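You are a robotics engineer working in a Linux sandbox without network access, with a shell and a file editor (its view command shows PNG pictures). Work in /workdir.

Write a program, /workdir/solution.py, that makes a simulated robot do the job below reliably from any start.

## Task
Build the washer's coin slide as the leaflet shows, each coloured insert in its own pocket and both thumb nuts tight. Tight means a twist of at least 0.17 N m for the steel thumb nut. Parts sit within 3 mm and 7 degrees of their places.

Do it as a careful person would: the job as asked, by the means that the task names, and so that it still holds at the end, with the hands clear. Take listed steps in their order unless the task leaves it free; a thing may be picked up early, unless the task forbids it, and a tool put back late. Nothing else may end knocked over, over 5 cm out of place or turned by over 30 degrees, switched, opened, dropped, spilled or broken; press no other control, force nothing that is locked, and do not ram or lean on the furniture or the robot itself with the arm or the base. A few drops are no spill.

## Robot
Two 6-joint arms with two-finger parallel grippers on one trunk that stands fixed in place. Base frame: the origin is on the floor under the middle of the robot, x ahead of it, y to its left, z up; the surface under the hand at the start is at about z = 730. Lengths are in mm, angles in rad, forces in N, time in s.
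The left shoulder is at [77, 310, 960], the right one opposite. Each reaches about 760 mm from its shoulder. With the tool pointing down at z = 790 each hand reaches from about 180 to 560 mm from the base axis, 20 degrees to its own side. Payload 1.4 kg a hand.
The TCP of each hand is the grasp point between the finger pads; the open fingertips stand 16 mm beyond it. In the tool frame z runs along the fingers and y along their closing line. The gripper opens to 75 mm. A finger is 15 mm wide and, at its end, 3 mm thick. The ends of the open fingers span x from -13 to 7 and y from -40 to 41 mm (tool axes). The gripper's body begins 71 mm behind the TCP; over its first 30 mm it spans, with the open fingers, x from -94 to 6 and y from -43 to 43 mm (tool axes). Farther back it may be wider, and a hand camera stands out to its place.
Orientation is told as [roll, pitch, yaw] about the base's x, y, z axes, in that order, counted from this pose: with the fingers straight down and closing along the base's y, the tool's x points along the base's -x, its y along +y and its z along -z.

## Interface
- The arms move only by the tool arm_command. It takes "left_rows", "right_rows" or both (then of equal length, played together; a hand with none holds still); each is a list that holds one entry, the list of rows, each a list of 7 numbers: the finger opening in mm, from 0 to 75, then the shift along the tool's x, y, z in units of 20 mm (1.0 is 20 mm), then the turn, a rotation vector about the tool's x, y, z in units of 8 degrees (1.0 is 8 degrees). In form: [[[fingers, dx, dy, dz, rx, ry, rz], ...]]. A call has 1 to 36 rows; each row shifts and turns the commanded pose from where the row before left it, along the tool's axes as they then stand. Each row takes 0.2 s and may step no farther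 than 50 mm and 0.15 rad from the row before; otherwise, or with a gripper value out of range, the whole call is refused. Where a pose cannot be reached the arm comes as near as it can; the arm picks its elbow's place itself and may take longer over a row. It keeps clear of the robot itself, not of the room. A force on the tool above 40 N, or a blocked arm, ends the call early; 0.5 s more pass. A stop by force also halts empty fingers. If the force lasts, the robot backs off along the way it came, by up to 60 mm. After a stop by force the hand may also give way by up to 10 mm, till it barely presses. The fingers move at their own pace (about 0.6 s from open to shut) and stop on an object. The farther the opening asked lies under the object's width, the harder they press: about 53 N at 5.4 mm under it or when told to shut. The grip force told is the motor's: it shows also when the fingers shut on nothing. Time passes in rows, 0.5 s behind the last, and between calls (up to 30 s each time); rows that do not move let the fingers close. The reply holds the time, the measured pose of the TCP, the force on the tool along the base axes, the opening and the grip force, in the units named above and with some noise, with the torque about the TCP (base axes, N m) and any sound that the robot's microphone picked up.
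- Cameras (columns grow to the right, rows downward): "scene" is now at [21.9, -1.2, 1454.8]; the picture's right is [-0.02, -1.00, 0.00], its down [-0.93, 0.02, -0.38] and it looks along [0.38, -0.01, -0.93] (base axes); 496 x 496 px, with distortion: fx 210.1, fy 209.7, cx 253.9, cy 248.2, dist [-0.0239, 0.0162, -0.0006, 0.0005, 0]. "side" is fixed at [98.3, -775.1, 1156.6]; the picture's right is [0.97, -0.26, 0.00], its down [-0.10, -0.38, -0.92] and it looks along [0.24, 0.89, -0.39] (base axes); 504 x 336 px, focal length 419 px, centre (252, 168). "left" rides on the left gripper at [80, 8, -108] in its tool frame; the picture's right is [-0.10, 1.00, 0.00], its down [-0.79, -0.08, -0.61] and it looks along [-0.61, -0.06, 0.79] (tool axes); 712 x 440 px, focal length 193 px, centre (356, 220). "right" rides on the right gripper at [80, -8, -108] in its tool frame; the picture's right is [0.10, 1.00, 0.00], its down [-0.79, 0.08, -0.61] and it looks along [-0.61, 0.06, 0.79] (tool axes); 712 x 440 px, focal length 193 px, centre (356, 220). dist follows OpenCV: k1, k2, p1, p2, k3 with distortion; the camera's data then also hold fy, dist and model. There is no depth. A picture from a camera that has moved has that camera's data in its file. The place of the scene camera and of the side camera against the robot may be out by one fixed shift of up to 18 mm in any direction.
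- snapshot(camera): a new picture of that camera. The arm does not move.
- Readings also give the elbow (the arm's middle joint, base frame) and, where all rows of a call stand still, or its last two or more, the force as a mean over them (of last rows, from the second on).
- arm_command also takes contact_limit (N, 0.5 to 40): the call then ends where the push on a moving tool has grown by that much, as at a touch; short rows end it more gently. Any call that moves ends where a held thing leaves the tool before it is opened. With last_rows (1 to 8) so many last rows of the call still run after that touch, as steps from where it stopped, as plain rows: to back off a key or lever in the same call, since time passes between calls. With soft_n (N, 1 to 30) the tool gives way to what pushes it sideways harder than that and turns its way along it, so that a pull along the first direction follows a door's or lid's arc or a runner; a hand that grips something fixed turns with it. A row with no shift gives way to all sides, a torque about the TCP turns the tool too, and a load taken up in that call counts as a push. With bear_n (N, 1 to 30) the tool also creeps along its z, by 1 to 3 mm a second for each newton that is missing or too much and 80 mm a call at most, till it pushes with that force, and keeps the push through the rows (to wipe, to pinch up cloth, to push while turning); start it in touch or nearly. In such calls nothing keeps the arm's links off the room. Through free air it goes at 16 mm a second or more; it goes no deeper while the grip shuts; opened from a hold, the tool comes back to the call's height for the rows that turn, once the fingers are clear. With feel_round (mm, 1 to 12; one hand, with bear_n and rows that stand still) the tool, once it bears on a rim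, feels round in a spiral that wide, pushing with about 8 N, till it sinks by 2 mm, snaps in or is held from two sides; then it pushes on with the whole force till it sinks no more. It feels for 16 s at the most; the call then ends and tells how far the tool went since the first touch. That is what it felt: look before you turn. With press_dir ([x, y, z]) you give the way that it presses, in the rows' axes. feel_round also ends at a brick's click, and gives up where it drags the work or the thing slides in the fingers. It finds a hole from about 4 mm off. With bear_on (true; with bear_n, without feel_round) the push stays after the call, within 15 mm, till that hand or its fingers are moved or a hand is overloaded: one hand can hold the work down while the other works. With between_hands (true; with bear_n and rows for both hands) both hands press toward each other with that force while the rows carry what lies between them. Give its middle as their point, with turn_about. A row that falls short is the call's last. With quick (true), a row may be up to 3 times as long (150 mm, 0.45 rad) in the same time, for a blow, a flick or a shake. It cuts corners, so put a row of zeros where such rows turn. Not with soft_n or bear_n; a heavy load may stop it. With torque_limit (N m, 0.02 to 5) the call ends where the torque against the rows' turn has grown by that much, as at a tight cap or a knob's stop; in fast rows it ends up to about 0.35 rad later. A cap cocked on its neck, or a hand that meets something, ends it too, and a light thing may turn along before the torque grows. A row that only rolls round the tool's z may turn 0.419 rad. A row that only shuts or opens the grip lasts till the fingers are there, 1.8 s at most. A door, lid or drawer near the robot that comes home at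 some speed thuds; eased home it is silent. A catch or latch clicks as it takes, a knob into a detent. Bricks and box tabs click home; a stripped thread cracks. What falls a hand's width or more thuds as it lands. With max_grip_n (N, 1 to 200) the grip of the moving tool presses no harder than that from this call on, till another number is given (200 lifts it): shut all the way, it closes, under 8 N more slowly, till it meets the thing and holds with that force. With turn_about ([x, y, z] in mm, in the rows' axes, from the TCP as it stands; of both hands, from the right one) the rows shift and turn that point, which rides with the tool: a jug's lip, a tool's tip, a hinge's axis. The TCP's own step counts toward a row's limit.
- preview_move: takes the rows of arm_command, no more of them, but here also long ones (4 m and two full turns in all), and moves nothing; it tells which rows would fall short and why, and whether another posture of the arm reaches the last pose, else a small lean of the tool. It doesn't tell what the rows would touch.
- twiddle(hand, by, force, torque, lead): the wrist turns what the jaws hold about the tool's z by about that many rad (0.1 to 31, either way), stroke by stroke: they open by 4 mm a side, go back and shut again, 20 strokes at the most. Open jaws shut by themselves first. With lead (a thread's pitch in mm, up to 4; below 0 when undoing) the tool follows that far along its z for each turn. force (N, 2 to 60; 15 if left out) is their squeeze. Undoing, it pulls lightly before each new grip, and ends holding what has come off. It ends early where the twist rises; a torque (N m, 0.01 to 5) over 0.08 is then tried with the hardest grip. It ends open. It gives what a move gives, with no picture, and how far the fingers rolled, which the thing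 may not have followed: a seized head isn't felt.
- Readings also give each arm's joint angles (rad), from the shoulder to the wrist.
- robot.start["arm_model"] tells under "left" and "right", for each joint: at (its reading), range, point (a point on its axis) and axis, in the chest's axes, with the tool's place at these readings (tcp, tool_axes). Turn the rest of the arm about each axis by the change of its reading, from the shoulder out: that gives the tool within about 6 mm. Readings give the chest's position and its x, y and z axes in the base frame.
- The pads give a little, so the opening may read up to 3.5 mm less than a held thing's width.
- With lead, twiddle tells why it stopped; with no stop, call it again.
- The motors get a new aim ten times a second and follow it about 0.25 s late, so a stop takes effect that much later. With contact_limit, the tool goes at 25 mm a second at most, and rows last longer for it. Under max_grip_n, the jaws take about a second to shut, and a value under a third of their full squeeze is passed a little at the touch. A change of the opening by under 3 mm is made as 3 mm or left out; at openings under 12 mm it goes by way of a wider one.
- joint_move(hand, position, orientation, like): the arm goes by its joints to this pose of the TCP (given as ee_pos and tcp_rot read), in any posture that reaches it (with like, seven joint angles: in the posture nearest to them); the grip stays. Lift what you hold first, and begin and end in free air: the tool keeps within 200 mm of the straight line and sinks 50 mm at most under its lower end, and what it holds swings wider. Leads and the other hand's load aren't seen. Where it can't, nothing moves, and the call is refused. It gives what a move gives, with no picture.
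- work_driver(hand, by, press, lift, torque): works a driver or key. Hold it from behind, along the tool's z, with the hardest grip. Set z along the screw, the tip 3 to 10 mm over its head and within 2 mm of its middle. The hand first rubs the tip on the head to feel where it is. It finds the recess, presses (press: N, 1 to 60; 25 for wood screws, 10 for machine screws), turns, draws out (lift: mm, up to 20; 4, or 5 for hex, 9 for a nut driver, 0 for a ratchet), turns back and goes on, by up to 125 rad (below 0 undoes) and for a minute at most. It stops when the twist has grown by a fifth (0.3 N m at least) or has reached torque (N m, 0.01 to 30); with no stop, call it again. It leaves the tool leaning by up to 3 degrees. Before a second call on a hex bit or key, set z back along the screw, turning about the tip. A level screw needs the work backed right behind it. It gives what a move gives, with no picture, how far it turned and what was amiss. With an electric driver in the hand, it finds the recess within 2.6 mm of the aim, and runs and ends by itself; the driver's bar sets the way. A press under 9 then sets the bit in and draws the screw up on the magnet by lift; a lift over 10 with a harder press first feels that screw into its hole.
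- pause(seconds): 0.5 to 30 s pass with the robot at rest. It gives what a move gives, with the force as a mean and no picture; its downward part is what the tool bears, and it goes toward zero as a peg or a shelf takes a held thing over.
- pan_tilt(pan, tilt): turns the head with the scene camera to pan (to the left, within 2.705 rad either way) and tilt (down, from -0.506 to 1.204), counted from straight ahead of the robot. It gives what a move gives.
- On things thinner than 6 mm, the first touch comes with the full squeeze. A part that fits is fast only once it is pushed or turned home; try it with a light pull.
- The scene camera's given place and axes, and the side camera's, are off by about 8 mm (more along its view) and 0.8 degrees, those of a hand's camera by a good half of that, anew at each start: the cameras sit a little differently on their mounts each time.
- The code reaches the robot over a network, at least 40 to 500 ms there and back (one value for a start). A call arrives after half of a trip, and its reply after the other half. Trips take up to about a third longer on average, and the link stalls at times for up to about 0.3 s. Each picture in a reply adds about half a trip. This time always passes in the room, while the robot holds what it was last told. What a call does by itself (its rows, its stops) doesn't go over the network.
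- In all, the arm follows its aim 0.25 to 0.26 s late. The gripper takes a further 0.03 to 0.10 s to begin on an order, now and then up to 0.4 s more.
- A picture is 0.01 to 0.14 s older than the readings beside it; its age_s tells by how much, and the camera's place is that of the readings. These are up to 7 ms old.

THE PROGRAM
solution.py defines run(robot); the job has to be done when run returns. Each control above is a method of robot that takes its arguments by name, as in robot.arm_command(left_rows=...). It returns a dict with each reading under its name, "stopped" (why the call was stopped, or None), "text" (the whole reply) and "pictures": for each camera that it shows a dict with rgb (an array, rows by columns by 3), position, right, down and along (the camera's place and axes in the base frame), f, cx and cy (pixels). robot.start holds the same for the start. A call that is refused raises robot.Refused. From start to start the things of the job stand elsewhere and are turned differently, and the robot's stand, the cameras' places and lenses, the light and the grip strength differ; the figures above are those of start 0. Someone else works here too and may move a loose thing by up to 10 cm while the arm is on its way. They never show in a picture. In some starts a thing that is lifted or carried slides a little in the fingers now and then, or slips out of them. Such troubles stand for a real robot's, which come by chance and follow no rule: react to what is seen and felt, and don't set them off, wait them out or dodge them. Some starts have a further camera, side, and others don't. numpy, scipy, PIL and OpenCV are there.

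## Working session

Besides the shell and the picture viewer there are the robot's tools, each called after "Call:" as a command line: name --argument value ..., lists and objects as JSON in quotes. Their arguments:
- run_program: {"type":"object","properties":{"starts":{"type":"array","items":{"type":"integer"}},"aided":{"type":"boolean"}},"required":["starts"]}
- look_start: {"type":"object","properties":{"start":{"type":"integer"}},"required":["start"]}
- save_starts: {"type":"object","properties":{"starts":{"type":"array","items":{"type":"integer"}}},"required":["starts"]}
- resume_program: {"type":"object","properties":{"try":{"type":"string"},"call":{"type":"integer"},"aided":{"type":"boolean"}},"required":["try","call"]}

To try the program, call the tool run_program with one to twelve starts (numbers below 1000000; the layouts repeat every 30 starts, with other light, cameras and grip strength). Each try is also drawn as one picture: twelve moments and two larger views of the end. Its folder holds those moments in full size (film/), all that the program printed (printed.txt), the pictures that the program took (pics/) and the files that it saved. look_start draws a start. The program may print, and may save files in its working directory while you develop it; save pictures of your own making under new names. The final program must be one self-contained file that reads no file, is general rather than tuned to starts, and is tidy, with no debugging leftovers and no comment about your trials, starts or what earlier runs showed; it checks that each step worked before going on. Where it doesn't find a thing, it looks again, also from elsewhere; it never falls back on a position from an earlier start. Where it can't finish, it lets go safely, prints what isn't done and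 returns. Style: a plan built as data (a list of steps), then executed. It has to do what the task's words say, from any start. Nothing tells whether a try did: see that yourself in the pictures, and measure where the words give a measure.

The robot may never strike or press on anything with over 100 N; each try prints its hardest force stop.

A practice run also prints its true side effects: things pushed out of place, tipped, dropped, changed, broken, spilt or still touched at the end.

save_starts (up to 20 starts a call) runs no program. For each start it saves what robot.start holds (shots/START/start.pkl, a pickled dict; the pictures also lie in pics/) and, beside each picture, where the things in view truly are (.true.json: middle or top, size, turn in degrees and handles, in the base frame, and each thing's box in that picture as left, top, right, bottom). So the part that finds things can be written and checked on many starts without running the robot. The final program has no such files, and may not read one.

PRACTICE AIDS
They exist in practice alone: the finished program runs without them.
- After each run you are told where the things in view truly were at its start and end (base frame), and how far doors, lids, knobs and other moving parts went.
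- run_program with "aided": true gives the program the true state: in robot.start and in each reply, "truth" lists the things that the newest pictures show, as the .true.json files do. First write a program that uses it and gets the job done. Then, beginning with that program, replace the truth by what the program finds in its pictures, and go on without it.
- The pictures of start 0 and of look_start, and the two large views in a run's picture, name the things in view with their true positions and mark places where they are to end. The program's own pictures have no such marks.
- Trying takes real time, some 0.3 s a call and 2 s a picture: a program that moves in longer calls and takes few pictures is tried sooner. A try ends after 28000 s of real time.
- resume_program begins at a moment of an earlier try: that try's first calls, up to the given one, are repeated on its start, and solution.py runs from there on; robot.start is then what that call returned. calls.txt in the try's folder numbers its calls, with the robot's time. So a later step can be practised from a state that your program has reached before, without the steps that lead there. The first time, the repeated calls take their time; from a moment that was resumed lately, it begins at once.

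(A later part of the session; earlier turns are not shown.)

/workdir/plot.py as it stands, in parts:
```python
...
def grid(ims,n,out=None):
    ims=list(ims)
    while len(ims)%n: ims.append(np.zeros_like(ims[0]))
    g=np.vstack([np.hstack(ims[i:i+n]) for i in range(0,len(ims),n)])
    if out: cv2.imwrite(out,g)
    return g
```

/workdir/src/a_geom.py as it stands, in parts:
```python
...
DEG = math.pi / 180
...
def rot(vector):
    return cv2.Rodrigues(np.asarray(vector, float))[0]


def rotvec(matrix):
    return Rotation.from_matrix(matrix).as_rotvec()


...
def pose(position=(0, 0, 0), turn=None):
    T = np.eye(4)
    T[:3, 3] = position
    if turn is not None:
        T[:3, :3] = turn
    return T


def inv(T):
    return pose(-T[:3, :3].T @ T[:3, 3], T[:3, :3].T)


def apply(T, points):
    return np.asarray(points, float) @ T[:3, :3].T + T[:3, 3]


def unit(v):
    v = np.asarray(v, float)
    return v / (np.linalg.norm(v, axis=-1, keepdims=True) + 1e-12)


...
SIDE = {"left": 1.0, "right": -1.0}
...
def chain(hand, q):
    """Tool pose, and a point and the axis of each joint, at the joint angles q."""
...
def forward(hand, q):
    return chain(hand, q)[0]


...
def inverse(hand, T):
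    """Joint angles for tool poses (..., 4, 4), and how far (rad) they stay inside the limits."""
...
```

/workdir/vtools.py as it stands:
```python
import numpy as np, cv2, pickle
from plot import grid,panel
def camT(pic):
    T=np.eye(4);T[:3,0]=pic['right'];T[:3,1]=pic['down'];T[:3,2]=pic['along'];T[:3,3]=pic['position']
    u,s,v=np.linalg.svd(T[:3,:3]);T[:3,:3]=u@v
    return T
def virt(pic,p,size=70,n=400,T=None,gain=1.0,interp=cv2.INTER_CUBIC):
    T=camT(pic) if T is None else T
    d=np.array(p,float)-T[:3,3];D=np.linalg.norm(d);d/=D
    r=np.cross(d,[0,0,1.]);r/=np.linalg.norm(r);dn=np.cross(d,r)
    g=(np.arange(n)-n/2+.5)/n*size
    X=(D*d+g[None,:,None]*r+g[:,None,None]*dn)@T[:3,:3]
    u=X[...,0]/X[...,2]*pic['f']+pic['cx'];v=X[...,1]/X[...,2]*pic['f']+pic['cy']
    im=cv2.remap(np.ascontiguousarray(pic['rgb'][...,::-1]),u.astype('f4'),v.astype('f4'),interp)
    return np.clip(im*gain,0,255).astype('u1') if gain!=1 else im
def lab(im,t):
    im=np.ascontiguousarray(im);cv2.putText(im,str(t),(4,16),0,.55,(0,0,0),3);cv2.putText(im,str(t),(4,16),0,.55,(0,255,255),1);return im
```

View /workdir/v/a.png

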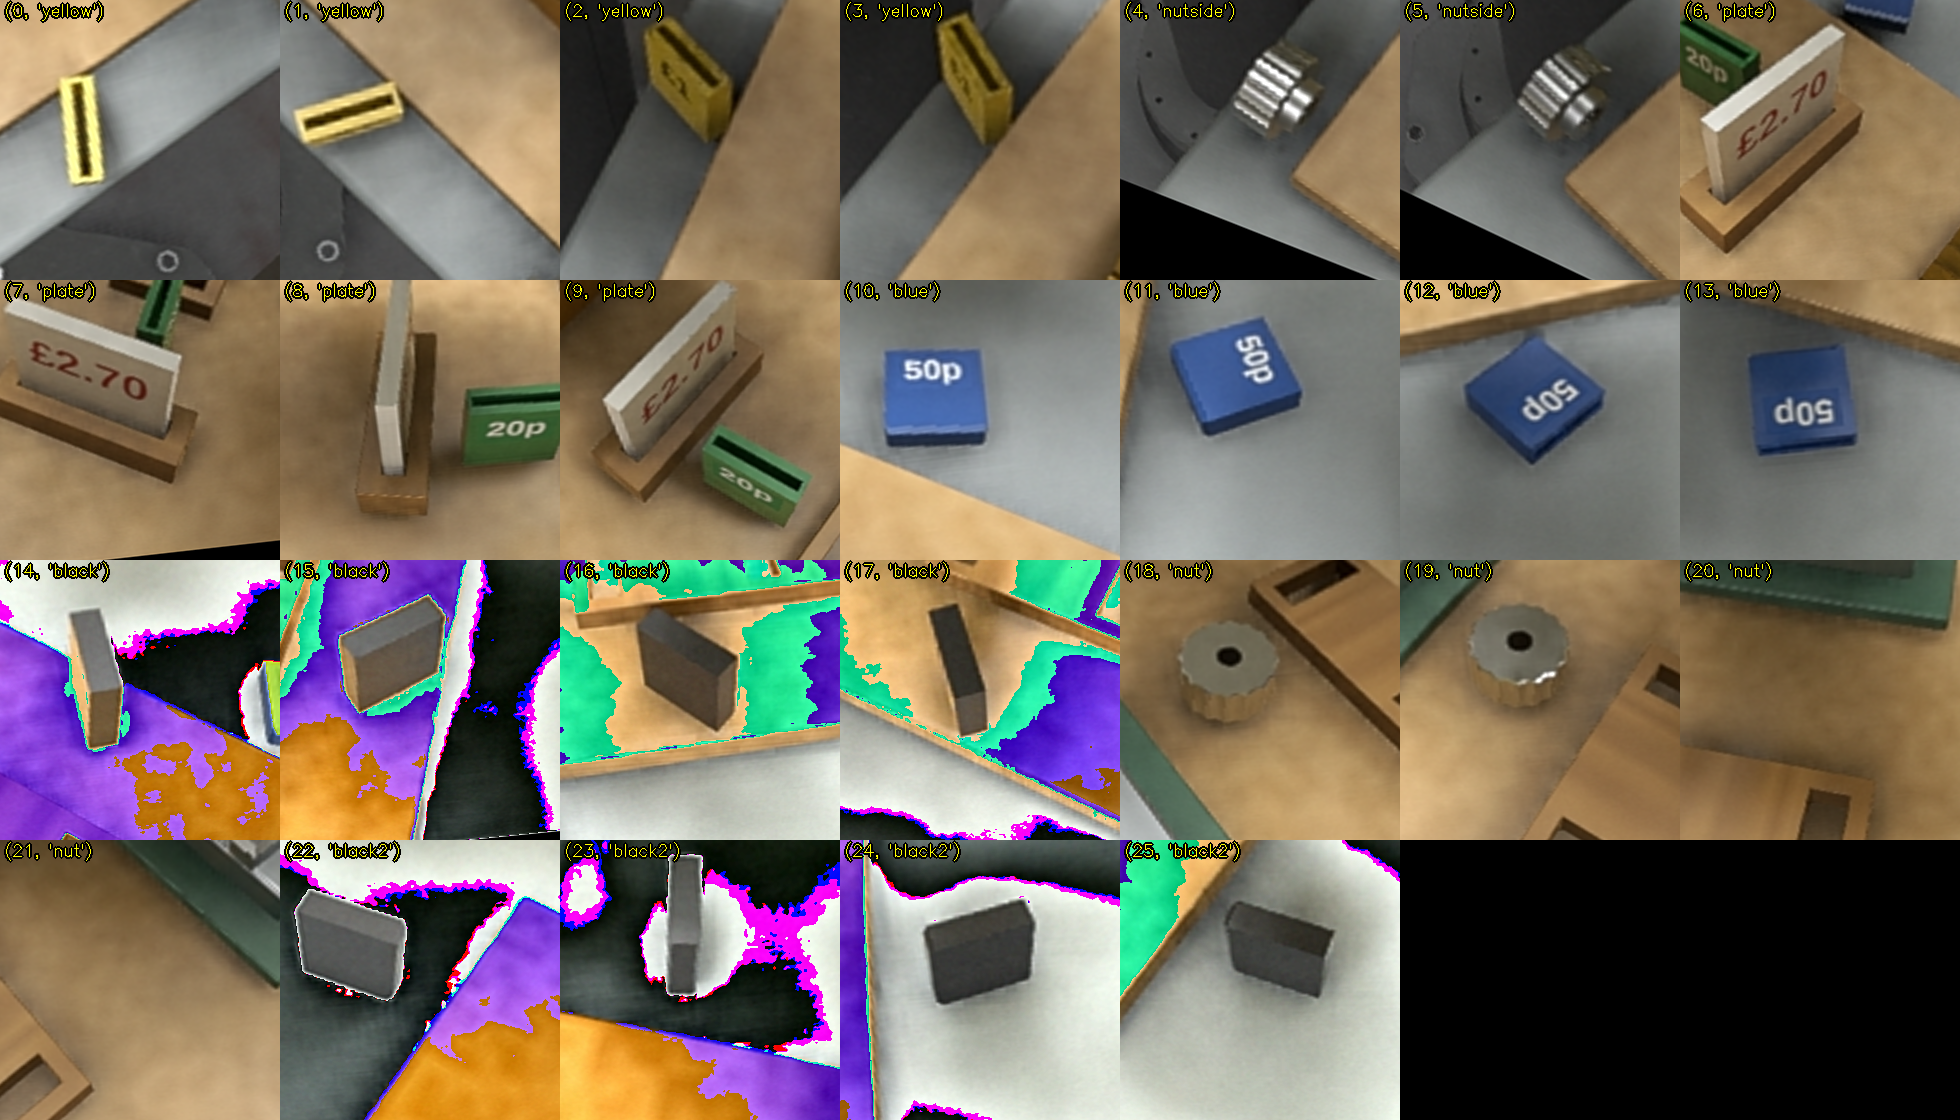

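View /workdir/v/b.png

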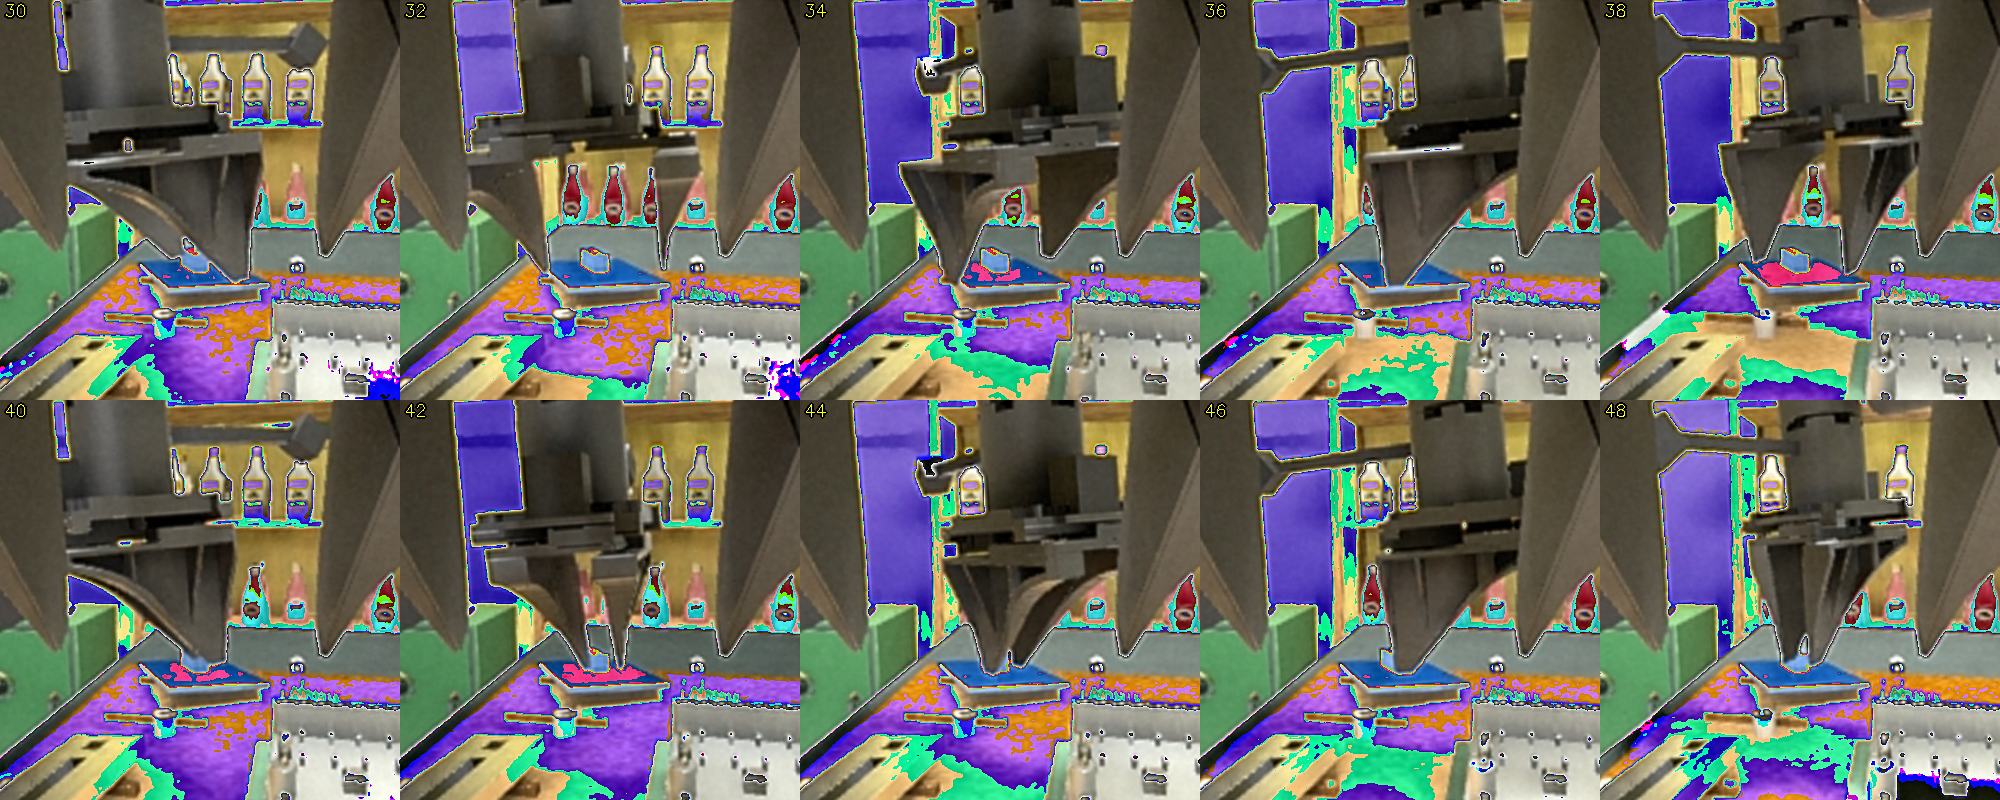

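```bash
cd /workdir; sed -i 's/np.clip(im\*gain,0,255)/np.clip(im*float(gain),0,255)/' vtools.py; python3 - <<'E'
from vtools import *
L=pickle.load(open('runs/007_start0/log.pkl','rb'))
ims=[lab(virt(L[i]['pic'],[390,130,885],230,660,gain=2.2),i) for i in (30,32,36,42,38,46)]
grid(ims,3,'v/b.png')
for i in (30,32,36,42): print(L[i]['rd']['left_ee_pos'],L[i]['rd']['left_tcp_rot'],L[i]['pic']['position'])
E
```

```text
[391.1, 127.7, 828.0] [0.0, 0.002, -2.445] [ 407.8 -190.9  917.4]
[389.5, 130.7, 828.3] [-0.009, 0.005, -1.571] [ 407.8 -190.9  917.4]
[393.4, 129.8, 832.0] [-0.007, -0.012, 0.007] [ 407.8 -190.9  917.4]
[390.0, 131.3, 829.9] [-0.009, 0.007, -1.569] [ 407.8 -190.9  917.4]
```

View /workdir/v/b.png

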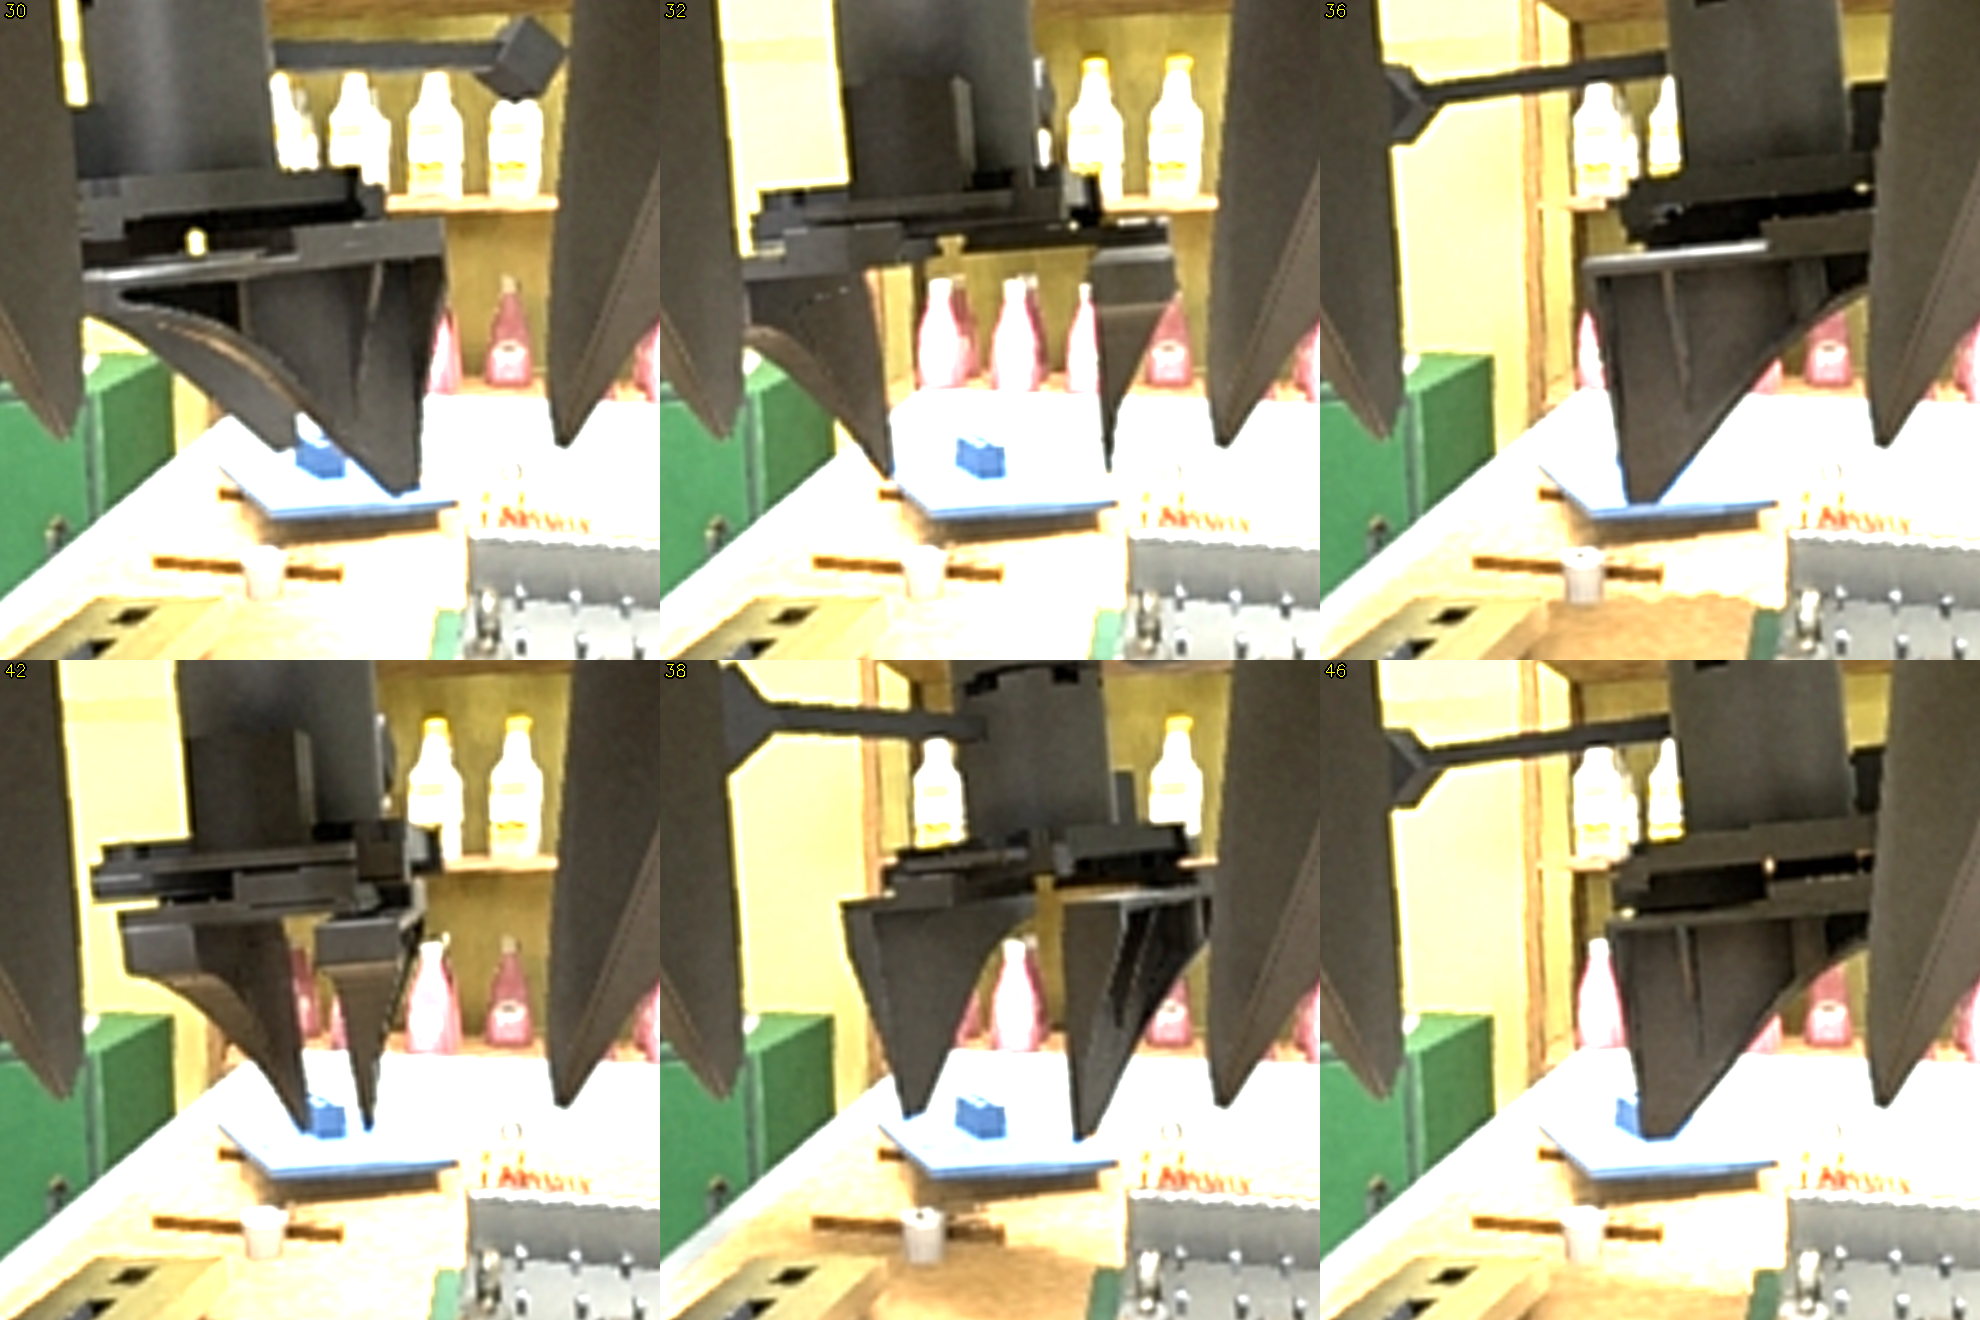

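```bash
cd /workdir; cat > ba1.py <<'E'
from vtools import *
exec(open('src/a_geom.py').read())
L=[l for l in pickle.load(open('runs/006_start0/log.pkl','rb'))[:38]]+[l for l in pickle.load(open('runs/007_start0/log.pkl','rb')) if not l['tag'].startswith('grip')]
for h in SIDE:
    d=pickle.load(open('shots/0/start.pkl','rb'))
    L.append(dict(tag='start',cam=h,pic=d['pictures'][h],rd=d,cmd=None))
pickle.dump(L,open('views0.pkl','wb'))
print(len(L))
sift=cv2.SIFT_create(3000,contrastThreshold=0.012)
masks={}
for h in SIDE:
    G=np.array([l['pic']['rgb'].max(2) for l in L if l['cam']==h])
    m=(np.percentile(G,85,axis=0)<105).astype('u1'); m[:170]=0
    masks[h]=cv2.dilate(m,np.ones((11,11),'u1'))
cv2.imwrite('v/a.png',np.hstack(list(masks.values()))*255)
F=[]
def proj(T,X):
    Y=(X-T[:3,3])@T[:3,:3]; return Y[...,:2]/np.maximum(Y[...,2:],1e-3)*193+[356,220]
for l in L:
    T=camT(l['pic']); g=cv2.cvtColor(l['pic']['rgb'],cv2.COLOR_RGB2GRAY); M=255-255*masks[l['cam']]
    k,d=sift.detectAndCompute(g,M); A=(np.array([x.pt for x in k])-0.25,d)
    s=1.2
    xs,ys=np.meshgrid(np.arange(-260,260,1/s)+T[0,3],np.arange(-260,260,1/s)+T[1,3],indexing='ij')
    uv=proj(T,np.stack([xs,ys,xs*0+742],-1)).astype('f4')
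    r=cv2.remap(g,uv[...,0],uv[...,1],cv2.INTER_CUBIC); m=cv2.erode(cv2.remap(M,uv[...,0],uv[...,1],0),np.ones((9,9),'u1'))
    k,d=sift.detectAndCompute(r,m); p=np.array([x.pt for x in k])-0.25
    B=(proj(T,np.c_[p[:,1]/s-260+T[0,3],p[:,0]/s-260+T[1,3],p[:,0]*0+742]),d)
    F.append((np.vstack([A[0],B[0]]),np.vstack([A[1],B[1]])))
print([len(f[0]) for f in F])
K=np.array([[193,0,356],[0,193,220],[0,0,1.]])
bf=cv2.BFMatcher(); pairs={}
for i in range(len(L)):
  for j in range(i):
    Ti,Tj=camT(L[i]['pic']),camT(L[j]['pic'])
    if np.linalg.norm(Ti[:3,3]-Tj[:3,3])>330: continue
    m=[(a.queryIdx,a.trainIdx) for a,b in bf.knnMatch(F[i][1],F[j][1],k=2) if a.distance<0.72*b.distance]
    if len(m)<25: continue
    m=np.array(m)
    Em,inl=cv2.findEssentialMat(F[i][0][m[:,0]],F[j][0][m[:,1]],K,cv2.USAC_MAGSAC,0.999,1.0)
    if inl is None or inl.sum()<20: continue
    pairs[i,j]=m[inl.ravel()>0]
print(len(pairs),sum(len(v) for v in pairs.values()))
pickle.dump(([f[0] for f in F],pairs),open('match0.pkl','wb'))
E
time python3 ba1.py
```

```text
70
[2681, 2441, 2785, 2462, 2686, 3001, 2606, 2794, 2632, 2655, 2688, 2017, 3008, 2386, 2188, 2037, 1562, 1689, 2080, 827, 1904, 1910, 1741, 2158, 2905, 2591, 2743, 2451, 2373, 2732, 2807, 2674, 2230, 1744, 2164, 1997, 2307, 921, 2506, 2173, 1906, 1938, 2341, 2229, 1915, 1962, 2574, 2061, 1256, 2211, 1823, 2266, 1332, 1958, 2164, 2269, 2264, 1907, 2589, 2180, 979, 1578, 1863, 1880, 1954, 1837, 2719, 2468, 2021, 2948]
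554 27629
real	3m9.615s
user	5m0.928s
sys	0m4.096s
```

```bash
cd /workdir; cat > ba2.py <<'E'
from vtools import *
exec(open('src/a_geom.py').read())
import scipy.sparse as sp
from scipy.sparse.csgraph import connected_components
np.set_printoptions(precision=2,suppress=True,linewidth=200)
L=pickle.load(open('views0.pkl','rb'));F,pairs=pickle.load(open('match0.pkl','rb'))
off=np.r_[0,np.cumsum([len(f) for f in F])];uv=np.vstack(F);cam=np.repeat(np.arange(len(F)),[len(f) for f in F])
T0=np.array([camT(l['pic']) for l in L])
K=np.array([[193,0,356],[0,193,220],[0,0,1.]])
E=np.vstack([m+[off[i],off[j]] for (i,j),m in pairs.items()])
n,lab_=connected_components(sp.coo_matrix((np.ones(len(E)),(E[:,0],E[:,1])),shape=(len(uv),)*2),directed=False)
cnt=np.bincount(lab_); keep=cnt[lab_]>=3
dup=np.zeros(n,bool); key=lab_*100+cam; u,c=np.unique(key[keep],return_counts=True); dup[u[c>1]//100]=True
keep&=~dup[lab_]
o_uv=uv[keep];o_c=cam[keep];_,o_p=np.unique(lab_[keep],return_inverse=True);NP=o_p.max()+1
print(NP,len(o_p),np.bincount(o_c,minlength=len(L)))
T=T0.copy()
def tri():
    r=unit(np.einsum('nij,nj->ni',T[o_c,:3,:3],np.c_[(o_uv-[356,220])/193,np.ones(len(o_c))]))
    M=np.eye(3)-r[:,:,None]*r[:,None,:];A=np.zeros((NP,3,3));b=np.zeros((NP,3))
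    np.add.at(A,o_p,M+1e-5*np.eye(3));np.add.at(b,o_p,np.einsum('nij,nj->ni',M,T[o_c,:3,3])+1e-5*(T[o_c,:3,3]+1000*r))
    return np.linalg.solve(A,b[...,None])[...,0]
X=tri(); NC=len(L); hand=np.array([l['cam']=='right' for l in L])*1
intr=np.array([[193,356,220,0.],[193,356,220,0.]])
for it,sig in enumerate([10,10,6,6,4,4,3,2,2,1,1,1,.7,.7,.5,.5,.5,.5,.5,.5]):
    if it in (4,8): X=tri()
    Y=np.einsum('nji,nj->ni',T[o_c,:3,:3],X[o_p]-T[o_c,:3,3]); ok=Y[:,2]>20; Y[~ok]=[0,0,100]
    x=Y[:,:2]/Y[:,2:];I=intr[hand[o_c]];r2=(x*x).sum(1,keepdims=True)
    r=x*I[:,:1]*(1+I[:,3:]*r2)+I[:,1:3]-o_uv; e=np.linalg.norm(r,axis=1)
    w=ok/(1+(e/sig)**2)/max(sig,.5)
    P=np.zeros((len(r),2,3));P[:,0,0]=P[:,1,1]=193/Y[:,2];P[:,:,2]=-193*x/Y[:,2:]
    JX=P@T[o_c,:3,:3].transpose(0,2,1); D=X[o_p]-T[o_c,:3,3]
    Jr=np.cross(JX,D[:,None,:]); Ji=np.zeros((len(r),2,4));Ji[:,:,0]=x;Ji[:,0,1]=Ji[:,1,2]=1;Ji[:,:,3]=193*x*r2
    Jc=np.concatenate([-JX,Jr,Ji],2)*w[:,None,None];JX=JX*w[:,None,None];rw=(r*w[:,None]).ravel()
    rows=np.arange(2*len(r)).reshape(-1,2,1)
    cc=np.c_[o_c[:,None]*6+np.arange(6),NC*6+hand[o_c][:,None]*4+np.arange(4)][:,None,:]
    A=sp.csr_matrix((Jc.ravel(),(np.broadcast_to(rows,Jc.shape).ravel(),np.broadcast_to(cc,Jc.shape).ravel())),shape=(2*len(r),NC*6+8))
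    B=sp.csr_matrix((JX.ravel(),(np.broadcast_to(rows,JX.shape).ravel(),np.broadcast_to(o_p[:,None,None]*3+np.arange(3),JX.shape).ravel())),shape=(2*len(r),NP*3))
    V=np.zeros((NP,3,3));np.add.at(V,o_p,JX.transpose(0,2,1)@JX);V+=np.eye(3)*(1e-9+1e-4*np.trace(V,axis1=1,axis2=2))[:,None,None]
    Vi=sp.bsr_matrix((np.linalg.inv(V),np.arange(NP),np.arange(NP+1)))
    W=A.T@B;S=(A.T@A-W@Vi@W.T).toarray();g=A.T@rw-W@(Vi@(B.T@rw))
    pw=np.r_[np.tile([1/10**2]*3+[1/.07**2]*3,NC),np.tile([1e-2,1e-2,1e-2,1e2] if it>10 else [1e9]*4,2)]
    pr=np.r_[np.concatenate([np.r_[T[i,:3,3]-T0[i,:3,3],rotvec(T[i,:3,:3]@T0[i,:3,:3].T)] for i in range(NC)]),(intr-[193,356,220,0]).ravel()]
    d=-np.linalg.solve(S+np.diag(pw),g+pw*pr); X-=(Vi@(B.T@rw+W.T@d)).reshape(-1,3)
    for i in range(NC): T[i,:3,3]+=d[6*i:6*i+3];T[i,:3,:3]=rot(d[6*i+3:6*i+6])@T[i,:3,:3]
    intr+=d[NC*6:].reshape(2,4)
    print(it,np.median(e),(e<1).mean(),intr.ravel())
good=np.bincount(o_c,e<1,NC)
for i in range(NC): print(i,L[i]['cam'][0],int(good[i]),T[i,:3,3]-T0[i,:3,3],rotvec(T[i,:3,:3]@T0[i,:3,:3].T)/DEG) if i%3==0 else 0
pg=np.bincount(o_p,e<1,NP)>=3
pickle.dump((T,X[pg],good,(o_c,o_p,o_uv,e,X)),open('ba0.pkl','wb'))
E
time python3 ba2.py
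```

```text
2753 11845 [149 124 265 181  51 303  99 231 252  69 272 104 211 210 138 184 155  57 236  30  12  95  79  72 231 137 239 248  73 220  96 129 188  57 239 199 409  80 142 106 355 307 474 453 157 273 415 107  63
 205  81 203  95 190 157 189 212 121 251  51  81 181  59  32 199 136 247 122   0  57]
0 8.417955479567258 0.04778387505276488 [193. 356. 220.  -0. 193. 356. 220.   0.]
1 1.465086115161135 0.37838750527648796 [193. 356. 220.  -0. 193. 356. 220.   0.]
2 0.5925006236626396 0.673279864921908 [193. 356. 220.  -0. 193. 356. 220.   0.]
3 0.38805555781575557 0.7894470240607852 [193. 356. 220.  -0. 193. 356. 220.   0.]
4 0.3868052700930084 0.7929084001688476 [193. 356. 220.  -0. 193. 356. 220.   0.]
5 0.31960713307818833 0.8397636133389615 [193. 356. 220.  -0. 193. 356. 220.   0.]
6 0.3072862621910302 0.8577458843393837 [193. 356. 220.  -0. 193. 356. 220.   0.]
7 0.29105059907749026 0.8700717602363867 [193. 356. 220.  -0. 193. 356. 220.   0.]
8 0.3227071117123692 0.815618404390038 [193. 356. 220.  -0. 193. 356. 220.   0.]
9 0.28854455139863044 0.8465175179400591 [193. 356. 220.   0. 193. 356. 220.   0.]
10 0.2518365354820491 0.8558041367665682 [193. 356. 220.   0. 193. 356. 220.   0.]
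11 0.23803328819917602 0.8620514985225833 [193.28 355.64 219.88   0.   193.29 355.61 219.92   0.  ]
12 0.22934311814516528 0.8640776699029126 [193.32 355.59 219.85   0.   193.31 355.53 219.88   0.  ]
13 0.212192331712164 0.8610384128324188 [193.34 355.57 219.83   0.   193.31 355.5  219.86   0.  ]
14 0.20482771226866547 0.8601097509497678 [193.32 355.56 219.8    0.   193.3  355.49 219.83   0.  ]
15 0.19184023118918805 0.855550865344027 [193.31 355.56 219.78   0.   193.29 355.48 219.81   0.  ]
16 0.18500739779777708 0.8532714225411566 [193.3  355.55 219.76   0.   193.28 355.47 219.8    0.  ]
17 0.18029214984434122 0.8526804558885606 [193.29 355.55 219.75   0.   193.27 355.47 219.79   0.  ]
18 0.1774026505477825 0.851667370198396 [193.28 355.55 219.74   0.   193.27 355.46 219.79   0.  ]
19 0.17555547511053 0.8509919797382862 [193.27 355.55 219.73   0.   193.26 355.46 219.78   0.  ]
0 l 123 [-1.93 -3.24  0.77] [ 1.51 -4.78 -4.16]
3 l 141 [-7.85 -2.16  0.17] [ 0.38 -2.79 -4.88]
6 l 87 [-0.36 -6.87 -1.17] [-0.81 -5.19 -4.67]
9 l 60 [ -5.18 -12.18   5.51] [-1.4  -4.91 -4.88]
12 l 192 [ 0.4  -0.11  3.39] [ 1.87 -4.89 -3.55]
15 l 165 [1.32 5.51 3.01] [ 3.53 -3.74 -3.63]
18 l 217 [1.02 5.73 1.93] [ 4.03 -2.98 -3.67]
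21 l 76 [0.68 1.72 2.35] [ 3.06 -4.04 -3.63]
24 l 208 [-2.34 -5.03  2.7 ] [ 0.34 -5.31 -3.53]
27 r 196 [ 2.13 -5.05 -1.59] [-4.12  1.62  1.31]
30 r 87 [12.65  3.21 -0.44] [-3.13  1.    2.22]
33 r 44 [11.7   2.3   0.56] [-2.84 -0.8   1.56]
36 r 356 [5.18 1.39 0.13] [-2.68  0.99  1.65]
39 r 96 [ 6.39 -2.24  6.01] [-3.04  1.12  2.32]
42 r 427 [7.29 2.62 0.82] [-2.27  0.87  2.06]
45 r 238 [-2.76 -1.52 -0.8 ] [-3.78  2.61  0.89]
48 r 56 [-10.98   9.9   -3.88] [-1.68  5.04  2.04]
51 r 162 [ 7.36  5.12 -2.  ] [-1.15  1.76  2.13]
54 r 144 [ 2.93  2.78 -1.66] [-2.12  1.85  1.78]
57 r 92 [-1.76 -2.12 -2.99] [-4.13  2.23  1.23]
60 r 71 [-11.14   5.42  -5.48] [-2.14  5.15  1.26]
63 r 19 [ 0.75 -3.13 -3.67] [-1.48  1.92  1.6 ]
66 r 211 [ 4.62  1.81 -2.04] [-2.38  1.39  1.79]
69 r 55 [ 0.28 -2.18  4.24] [-2.91  2.05  2.52]
real	0m3.080s
user	0m2.843s
sys	0m0.268s
```

```bash
cd /workdir; cat > kfit.py <<'E'
from vtools import *
exec(open('src/a_geom.py').read())
from scipy.optimize import least_squares
np.set_printoptions(precision=2,suppress=True,linewidth=200)
L=pickle.load(open('views0.pkl','rb'));T,X,good,_=pickle.load(open('ba0.pkl','rb'))
I=[i for i in range(len(L)) if good[i]>60 and L[i]['cmd'] is not None]
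def Q(l):
    h=l['cam'];rd=l['rd'];return np.array(rd[h+'_joint angles'])[[0,1,3,4,5,6]]
mount={}
for h in SIDE:
    M=np.array([inv(forward(h,Q(l)))@camT(l['pic']) for l in L if l['cam']==h]); m=np.median(M,0); u,s,v=np.linalg.svd(m[:3,:3]);m[:3,:3]=u@v;mount[h]=m
    print(h,m.round(4).tolist(),M.std(0)[:3,3])
def grav(h,q):
    Tt,P,A=chain(h,q)
    c=[(P[1]+P[2])/2,(P[2]+P[3])/2,(P[3]+P[4])/2,P[4]+20*Tt[:3,2],apply(Tt,[-40,0,-90])];m=[1.2,1.0,.45,.4,.75]
    return np.array([sum(m[k]*9.81e-3*np.cross(c[k]-P[j],[0,0,-1])@A[j] for k in range(5) if k+1>=j) for j in range(6)])
D=[]
for i in I:
    l=L[i];h=l['cam'];q=inverse(h,camT(l['pic'])@inv(mount[h]))[0];D.append((h,q,grav(h,q),np.clip((l['cmd'][h]-q)/0.008,-1,1),T[i]))
print(np.array([d[2] for d in D]).mean(0),np.array([d[2] for d in D]).std(0))
def model(x,use):
    G=pose(x[:3],rot(x[3:6]));out=[]
    for h,q,g,sg,Tm in D:
        p=x[7:].reshape(2,-1)[int(h=='right')]
        qq=q+p[:6]+use[0]*p[12:18]*g+use[1]*p[18:24]*sg+use[2]*p[24:30]*(q-[.4,.5,1.6,.6,1.57,0])
        C=forward(h,qq)@mount[h]@pose(p[6:9],rot(p[9:12]))
        Tm=Tm.copy();Tm[:3,3]=(Tm[:3,3]-[400,0,740])*(1+x[6]);Tm=G@Tm;Tm[:3,3]+=[400,0,740]
        E=inv(Tm)@C; out.append(np.r_[C[:3,3]-Tm[:3,3],rotvec(C[:3,:3]@Tm[:3,:3].T)*200])
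    return np.array(out)
sig=np.r_[[30]*3,[.1]*3,.05,np.tile(np.r_[[.05]*6,[4]*3,[.008]*3,[.02]*6,[.02]*6,[.03]*6],2)]
for use in ((0,0,0),(1,0,0),(1,1,0),(1,0,1),(1,1,1)):
    r=least_squares(lambda x:np.r_[model(x*sig,use).ravel()/.5,x],np.zeros(len(sig)),loss='soft_l1',max_nfev=8);x=r.x*sig
    R=model(x,use);print(use,'rms',np.sqrt((R**2).mean(0)),'gauge',x[:3],x[3:6]/DEG,x[6]*100)
    for p in x[7:].reshape(2,-1): print('  off',p[:6]/DEG,'mount',p[6:9],p[9:12]/DEG,'\n   c',p[12:18]/DEG,'bl',p[18:24]/DEG,'gain%',p[24:]*100)
E
python3 kfit.py
```

```text
left [[-0.0969, -0.7866, -0.6098, 80.953], [0.9953, -0.0766, -0.0593, 8.2441], [-0.0001, -0.6127, 0.7903, -107.4317], [0.0, 0.0, 0.0, 1.0]] [0.24 0.21 0.33]
right [[0.0978, -0.7871, -0.6091, 79.8862], [0.9952, 0.0775, 0.0597, -7.4677], [0.0002, -0.612, 0.7909, -107.4804], [0.0, 0.0, 0.0, 1.0]] [0.34 0.4  0.29]
[ 0.    8.28  4.89  0.38  0.01 -0.  ] [0.   3.15 0.48 0.3  0.18 0.  ]
(0, 0, 0) rms [3.7  1.6  1.59 0.82 1.57 0.78] gauge [  6.5  -21.62  -0.79] [-0.28 -0.47 -2.06] 1.2501266297221045
  off [ 3.85  0.24 -0.82 -3.33  1.74 -3.16] mount [-2.14  0.41  0.48] [ 0.   -0.01  0.18] 
   c [ 0.  0.  0. -0. -0. -0.] bl [-0.  0.  0.  0. -0.  0.] gain% [ 0. -0.  0. -0. -0.  0.]
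  off [-2.27  0.52 -0.21  2.63  1.79 -2.7 ] mount [-1.41 -2.15 -4.23] [ 0.19 -0.2  -0.18] 
   c [0. 0. 0. 0. 0. 0.] bl [0. 0. 0. 0. 0. 0.] gain% [0. 0. 0. 0. 0. 0.]
(1, 0, 0) rms [4.27 2.7  2.48 2.85 6.88 3.57] gauge [-3.43 -6.98 -4.17] [ 0.22  0.42 -0.48] 0.11584889009746194
  off [ 1.99 -0.3  -0.12 -0.51  0.64 -1.36] mount [-0.01 -0.01 -0.01] [-0.02 -0.01  0.03] 
   c [-0.    0.08 -0.08 -0.03 -0.01 -0.  ] bl [ 0.  0.  0.  0.  0. -0.] gain% [ 0.  0. -0. -0. -0. -0.]
  off [ 0.07  0.6   0.14  1.03  1.28 -1.59] mount [-0.65 -0.09 -0.29] [ 0.03 -0.01 -0.03] 
   c [0.   0.04 0.16 0.11 0.01 0.  ] bl [0. 0. 0. 0. 0. 0.] gain% [0. 0. 0. 0. 0. 0.]
(1, 1, 0) rms [3.86 2.74 2.42 2.69 6.86 3.67] gauge [-3.43 -6.55 -3.55] [ 0.27  0.26 -0.53] 0.1768770898304063
  off [ 1.96 -0.3  -0.12 -0.5   0.64 -1.33] mount [-0.01 -0.01 -0.02] [-0.02 -0.01  0.03] 
   c [-0.    0.06 -0.07 -0.03 -0.01 -0.  ] bl [-0.01  0.08 -0.04  0.03  0.1  -0.12] gain% [ 0.  0. -0.  0.  0.  0.]
  off [ 0.08  0.67  0.18  1.06  1.31 -1.51] mount [-0.63 -0.09 -0.27] [ 0.03 -0.   -0.03] 
   c [0.   0.02 0.16 0.09 0.01 0.  ] bl [-0.07  0.    0.15 -0.16 -0.13  0.05] gain% [0. 0. 0. 0. 0. 0.]
(1, 0, 1) rms [3.04 2.1  1.54 1.68 5.75 1.05] gauge [  4.8  -23.59   0.21] [-0.18  0.45 -2.45] 0.6621151520234785
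  off [ 4.12 -1.14 -0.67 -3.91  2.56 -3.39] mount [-1.65 -0.28  0.38] [-0.05 -0.04  0.14] 
   c [-0.    0.13 -0.3  -0.11  0.02 -0.  ] bl [-0. -0.  0. -0.  0. -0.] gain% [ 0.33  0.74  0.35 -1.09 -0.12  0.06]
  off [-2.51  0.71 -0.57  3.17  1.52 -2.44] mount [-1.86 -1.41 -3.88] [ 0.07 -0.14 -0.12] 
   c [ 0.    0.02 -0.01  0.49  0.07  0.  ] bl [-0. -0. -0. -0. -0.  0.] gain% [-0.51 -0.71 -0.32 -0.37 -0.53  0.06]
(1, 1, 1) rms [3.21 2.45 2.05 2.19 6.25 2.02] gauge [-3.11 -9.08 -2.44] [ 0.13  0.1  -0.55] -0.0028573925766425465
  off [ 2.42 -0.37 -0.11 -0.78  0.71 -1.74] mount [-0.05 -0.1  -0.05] [-0.03 -0.02  0.04] 
   c [-0.    0.05 -0.06 -0.04 -0.01 -0.  ] bl [-0.02  0.08 -0.02  0.03  0.1  -0.15] gain% [ 0.31  0.29 -0.14 -0.13  0.04 -0.17]
  off [-0.2   0.76  0.11  1.41  1.47 -1.82] mount [-0.81 -0.14 -0.46] [ 0.04 -0.01 -0.04] 
   c [0.   0.03 0.11 0.12 0.01 0.  ] bl [-0.07  0.04  0.17 -0.23 -0.19  0.03] gain% [-0.19 -0.5  -0.01  0.04 -0.08  0.05]
```

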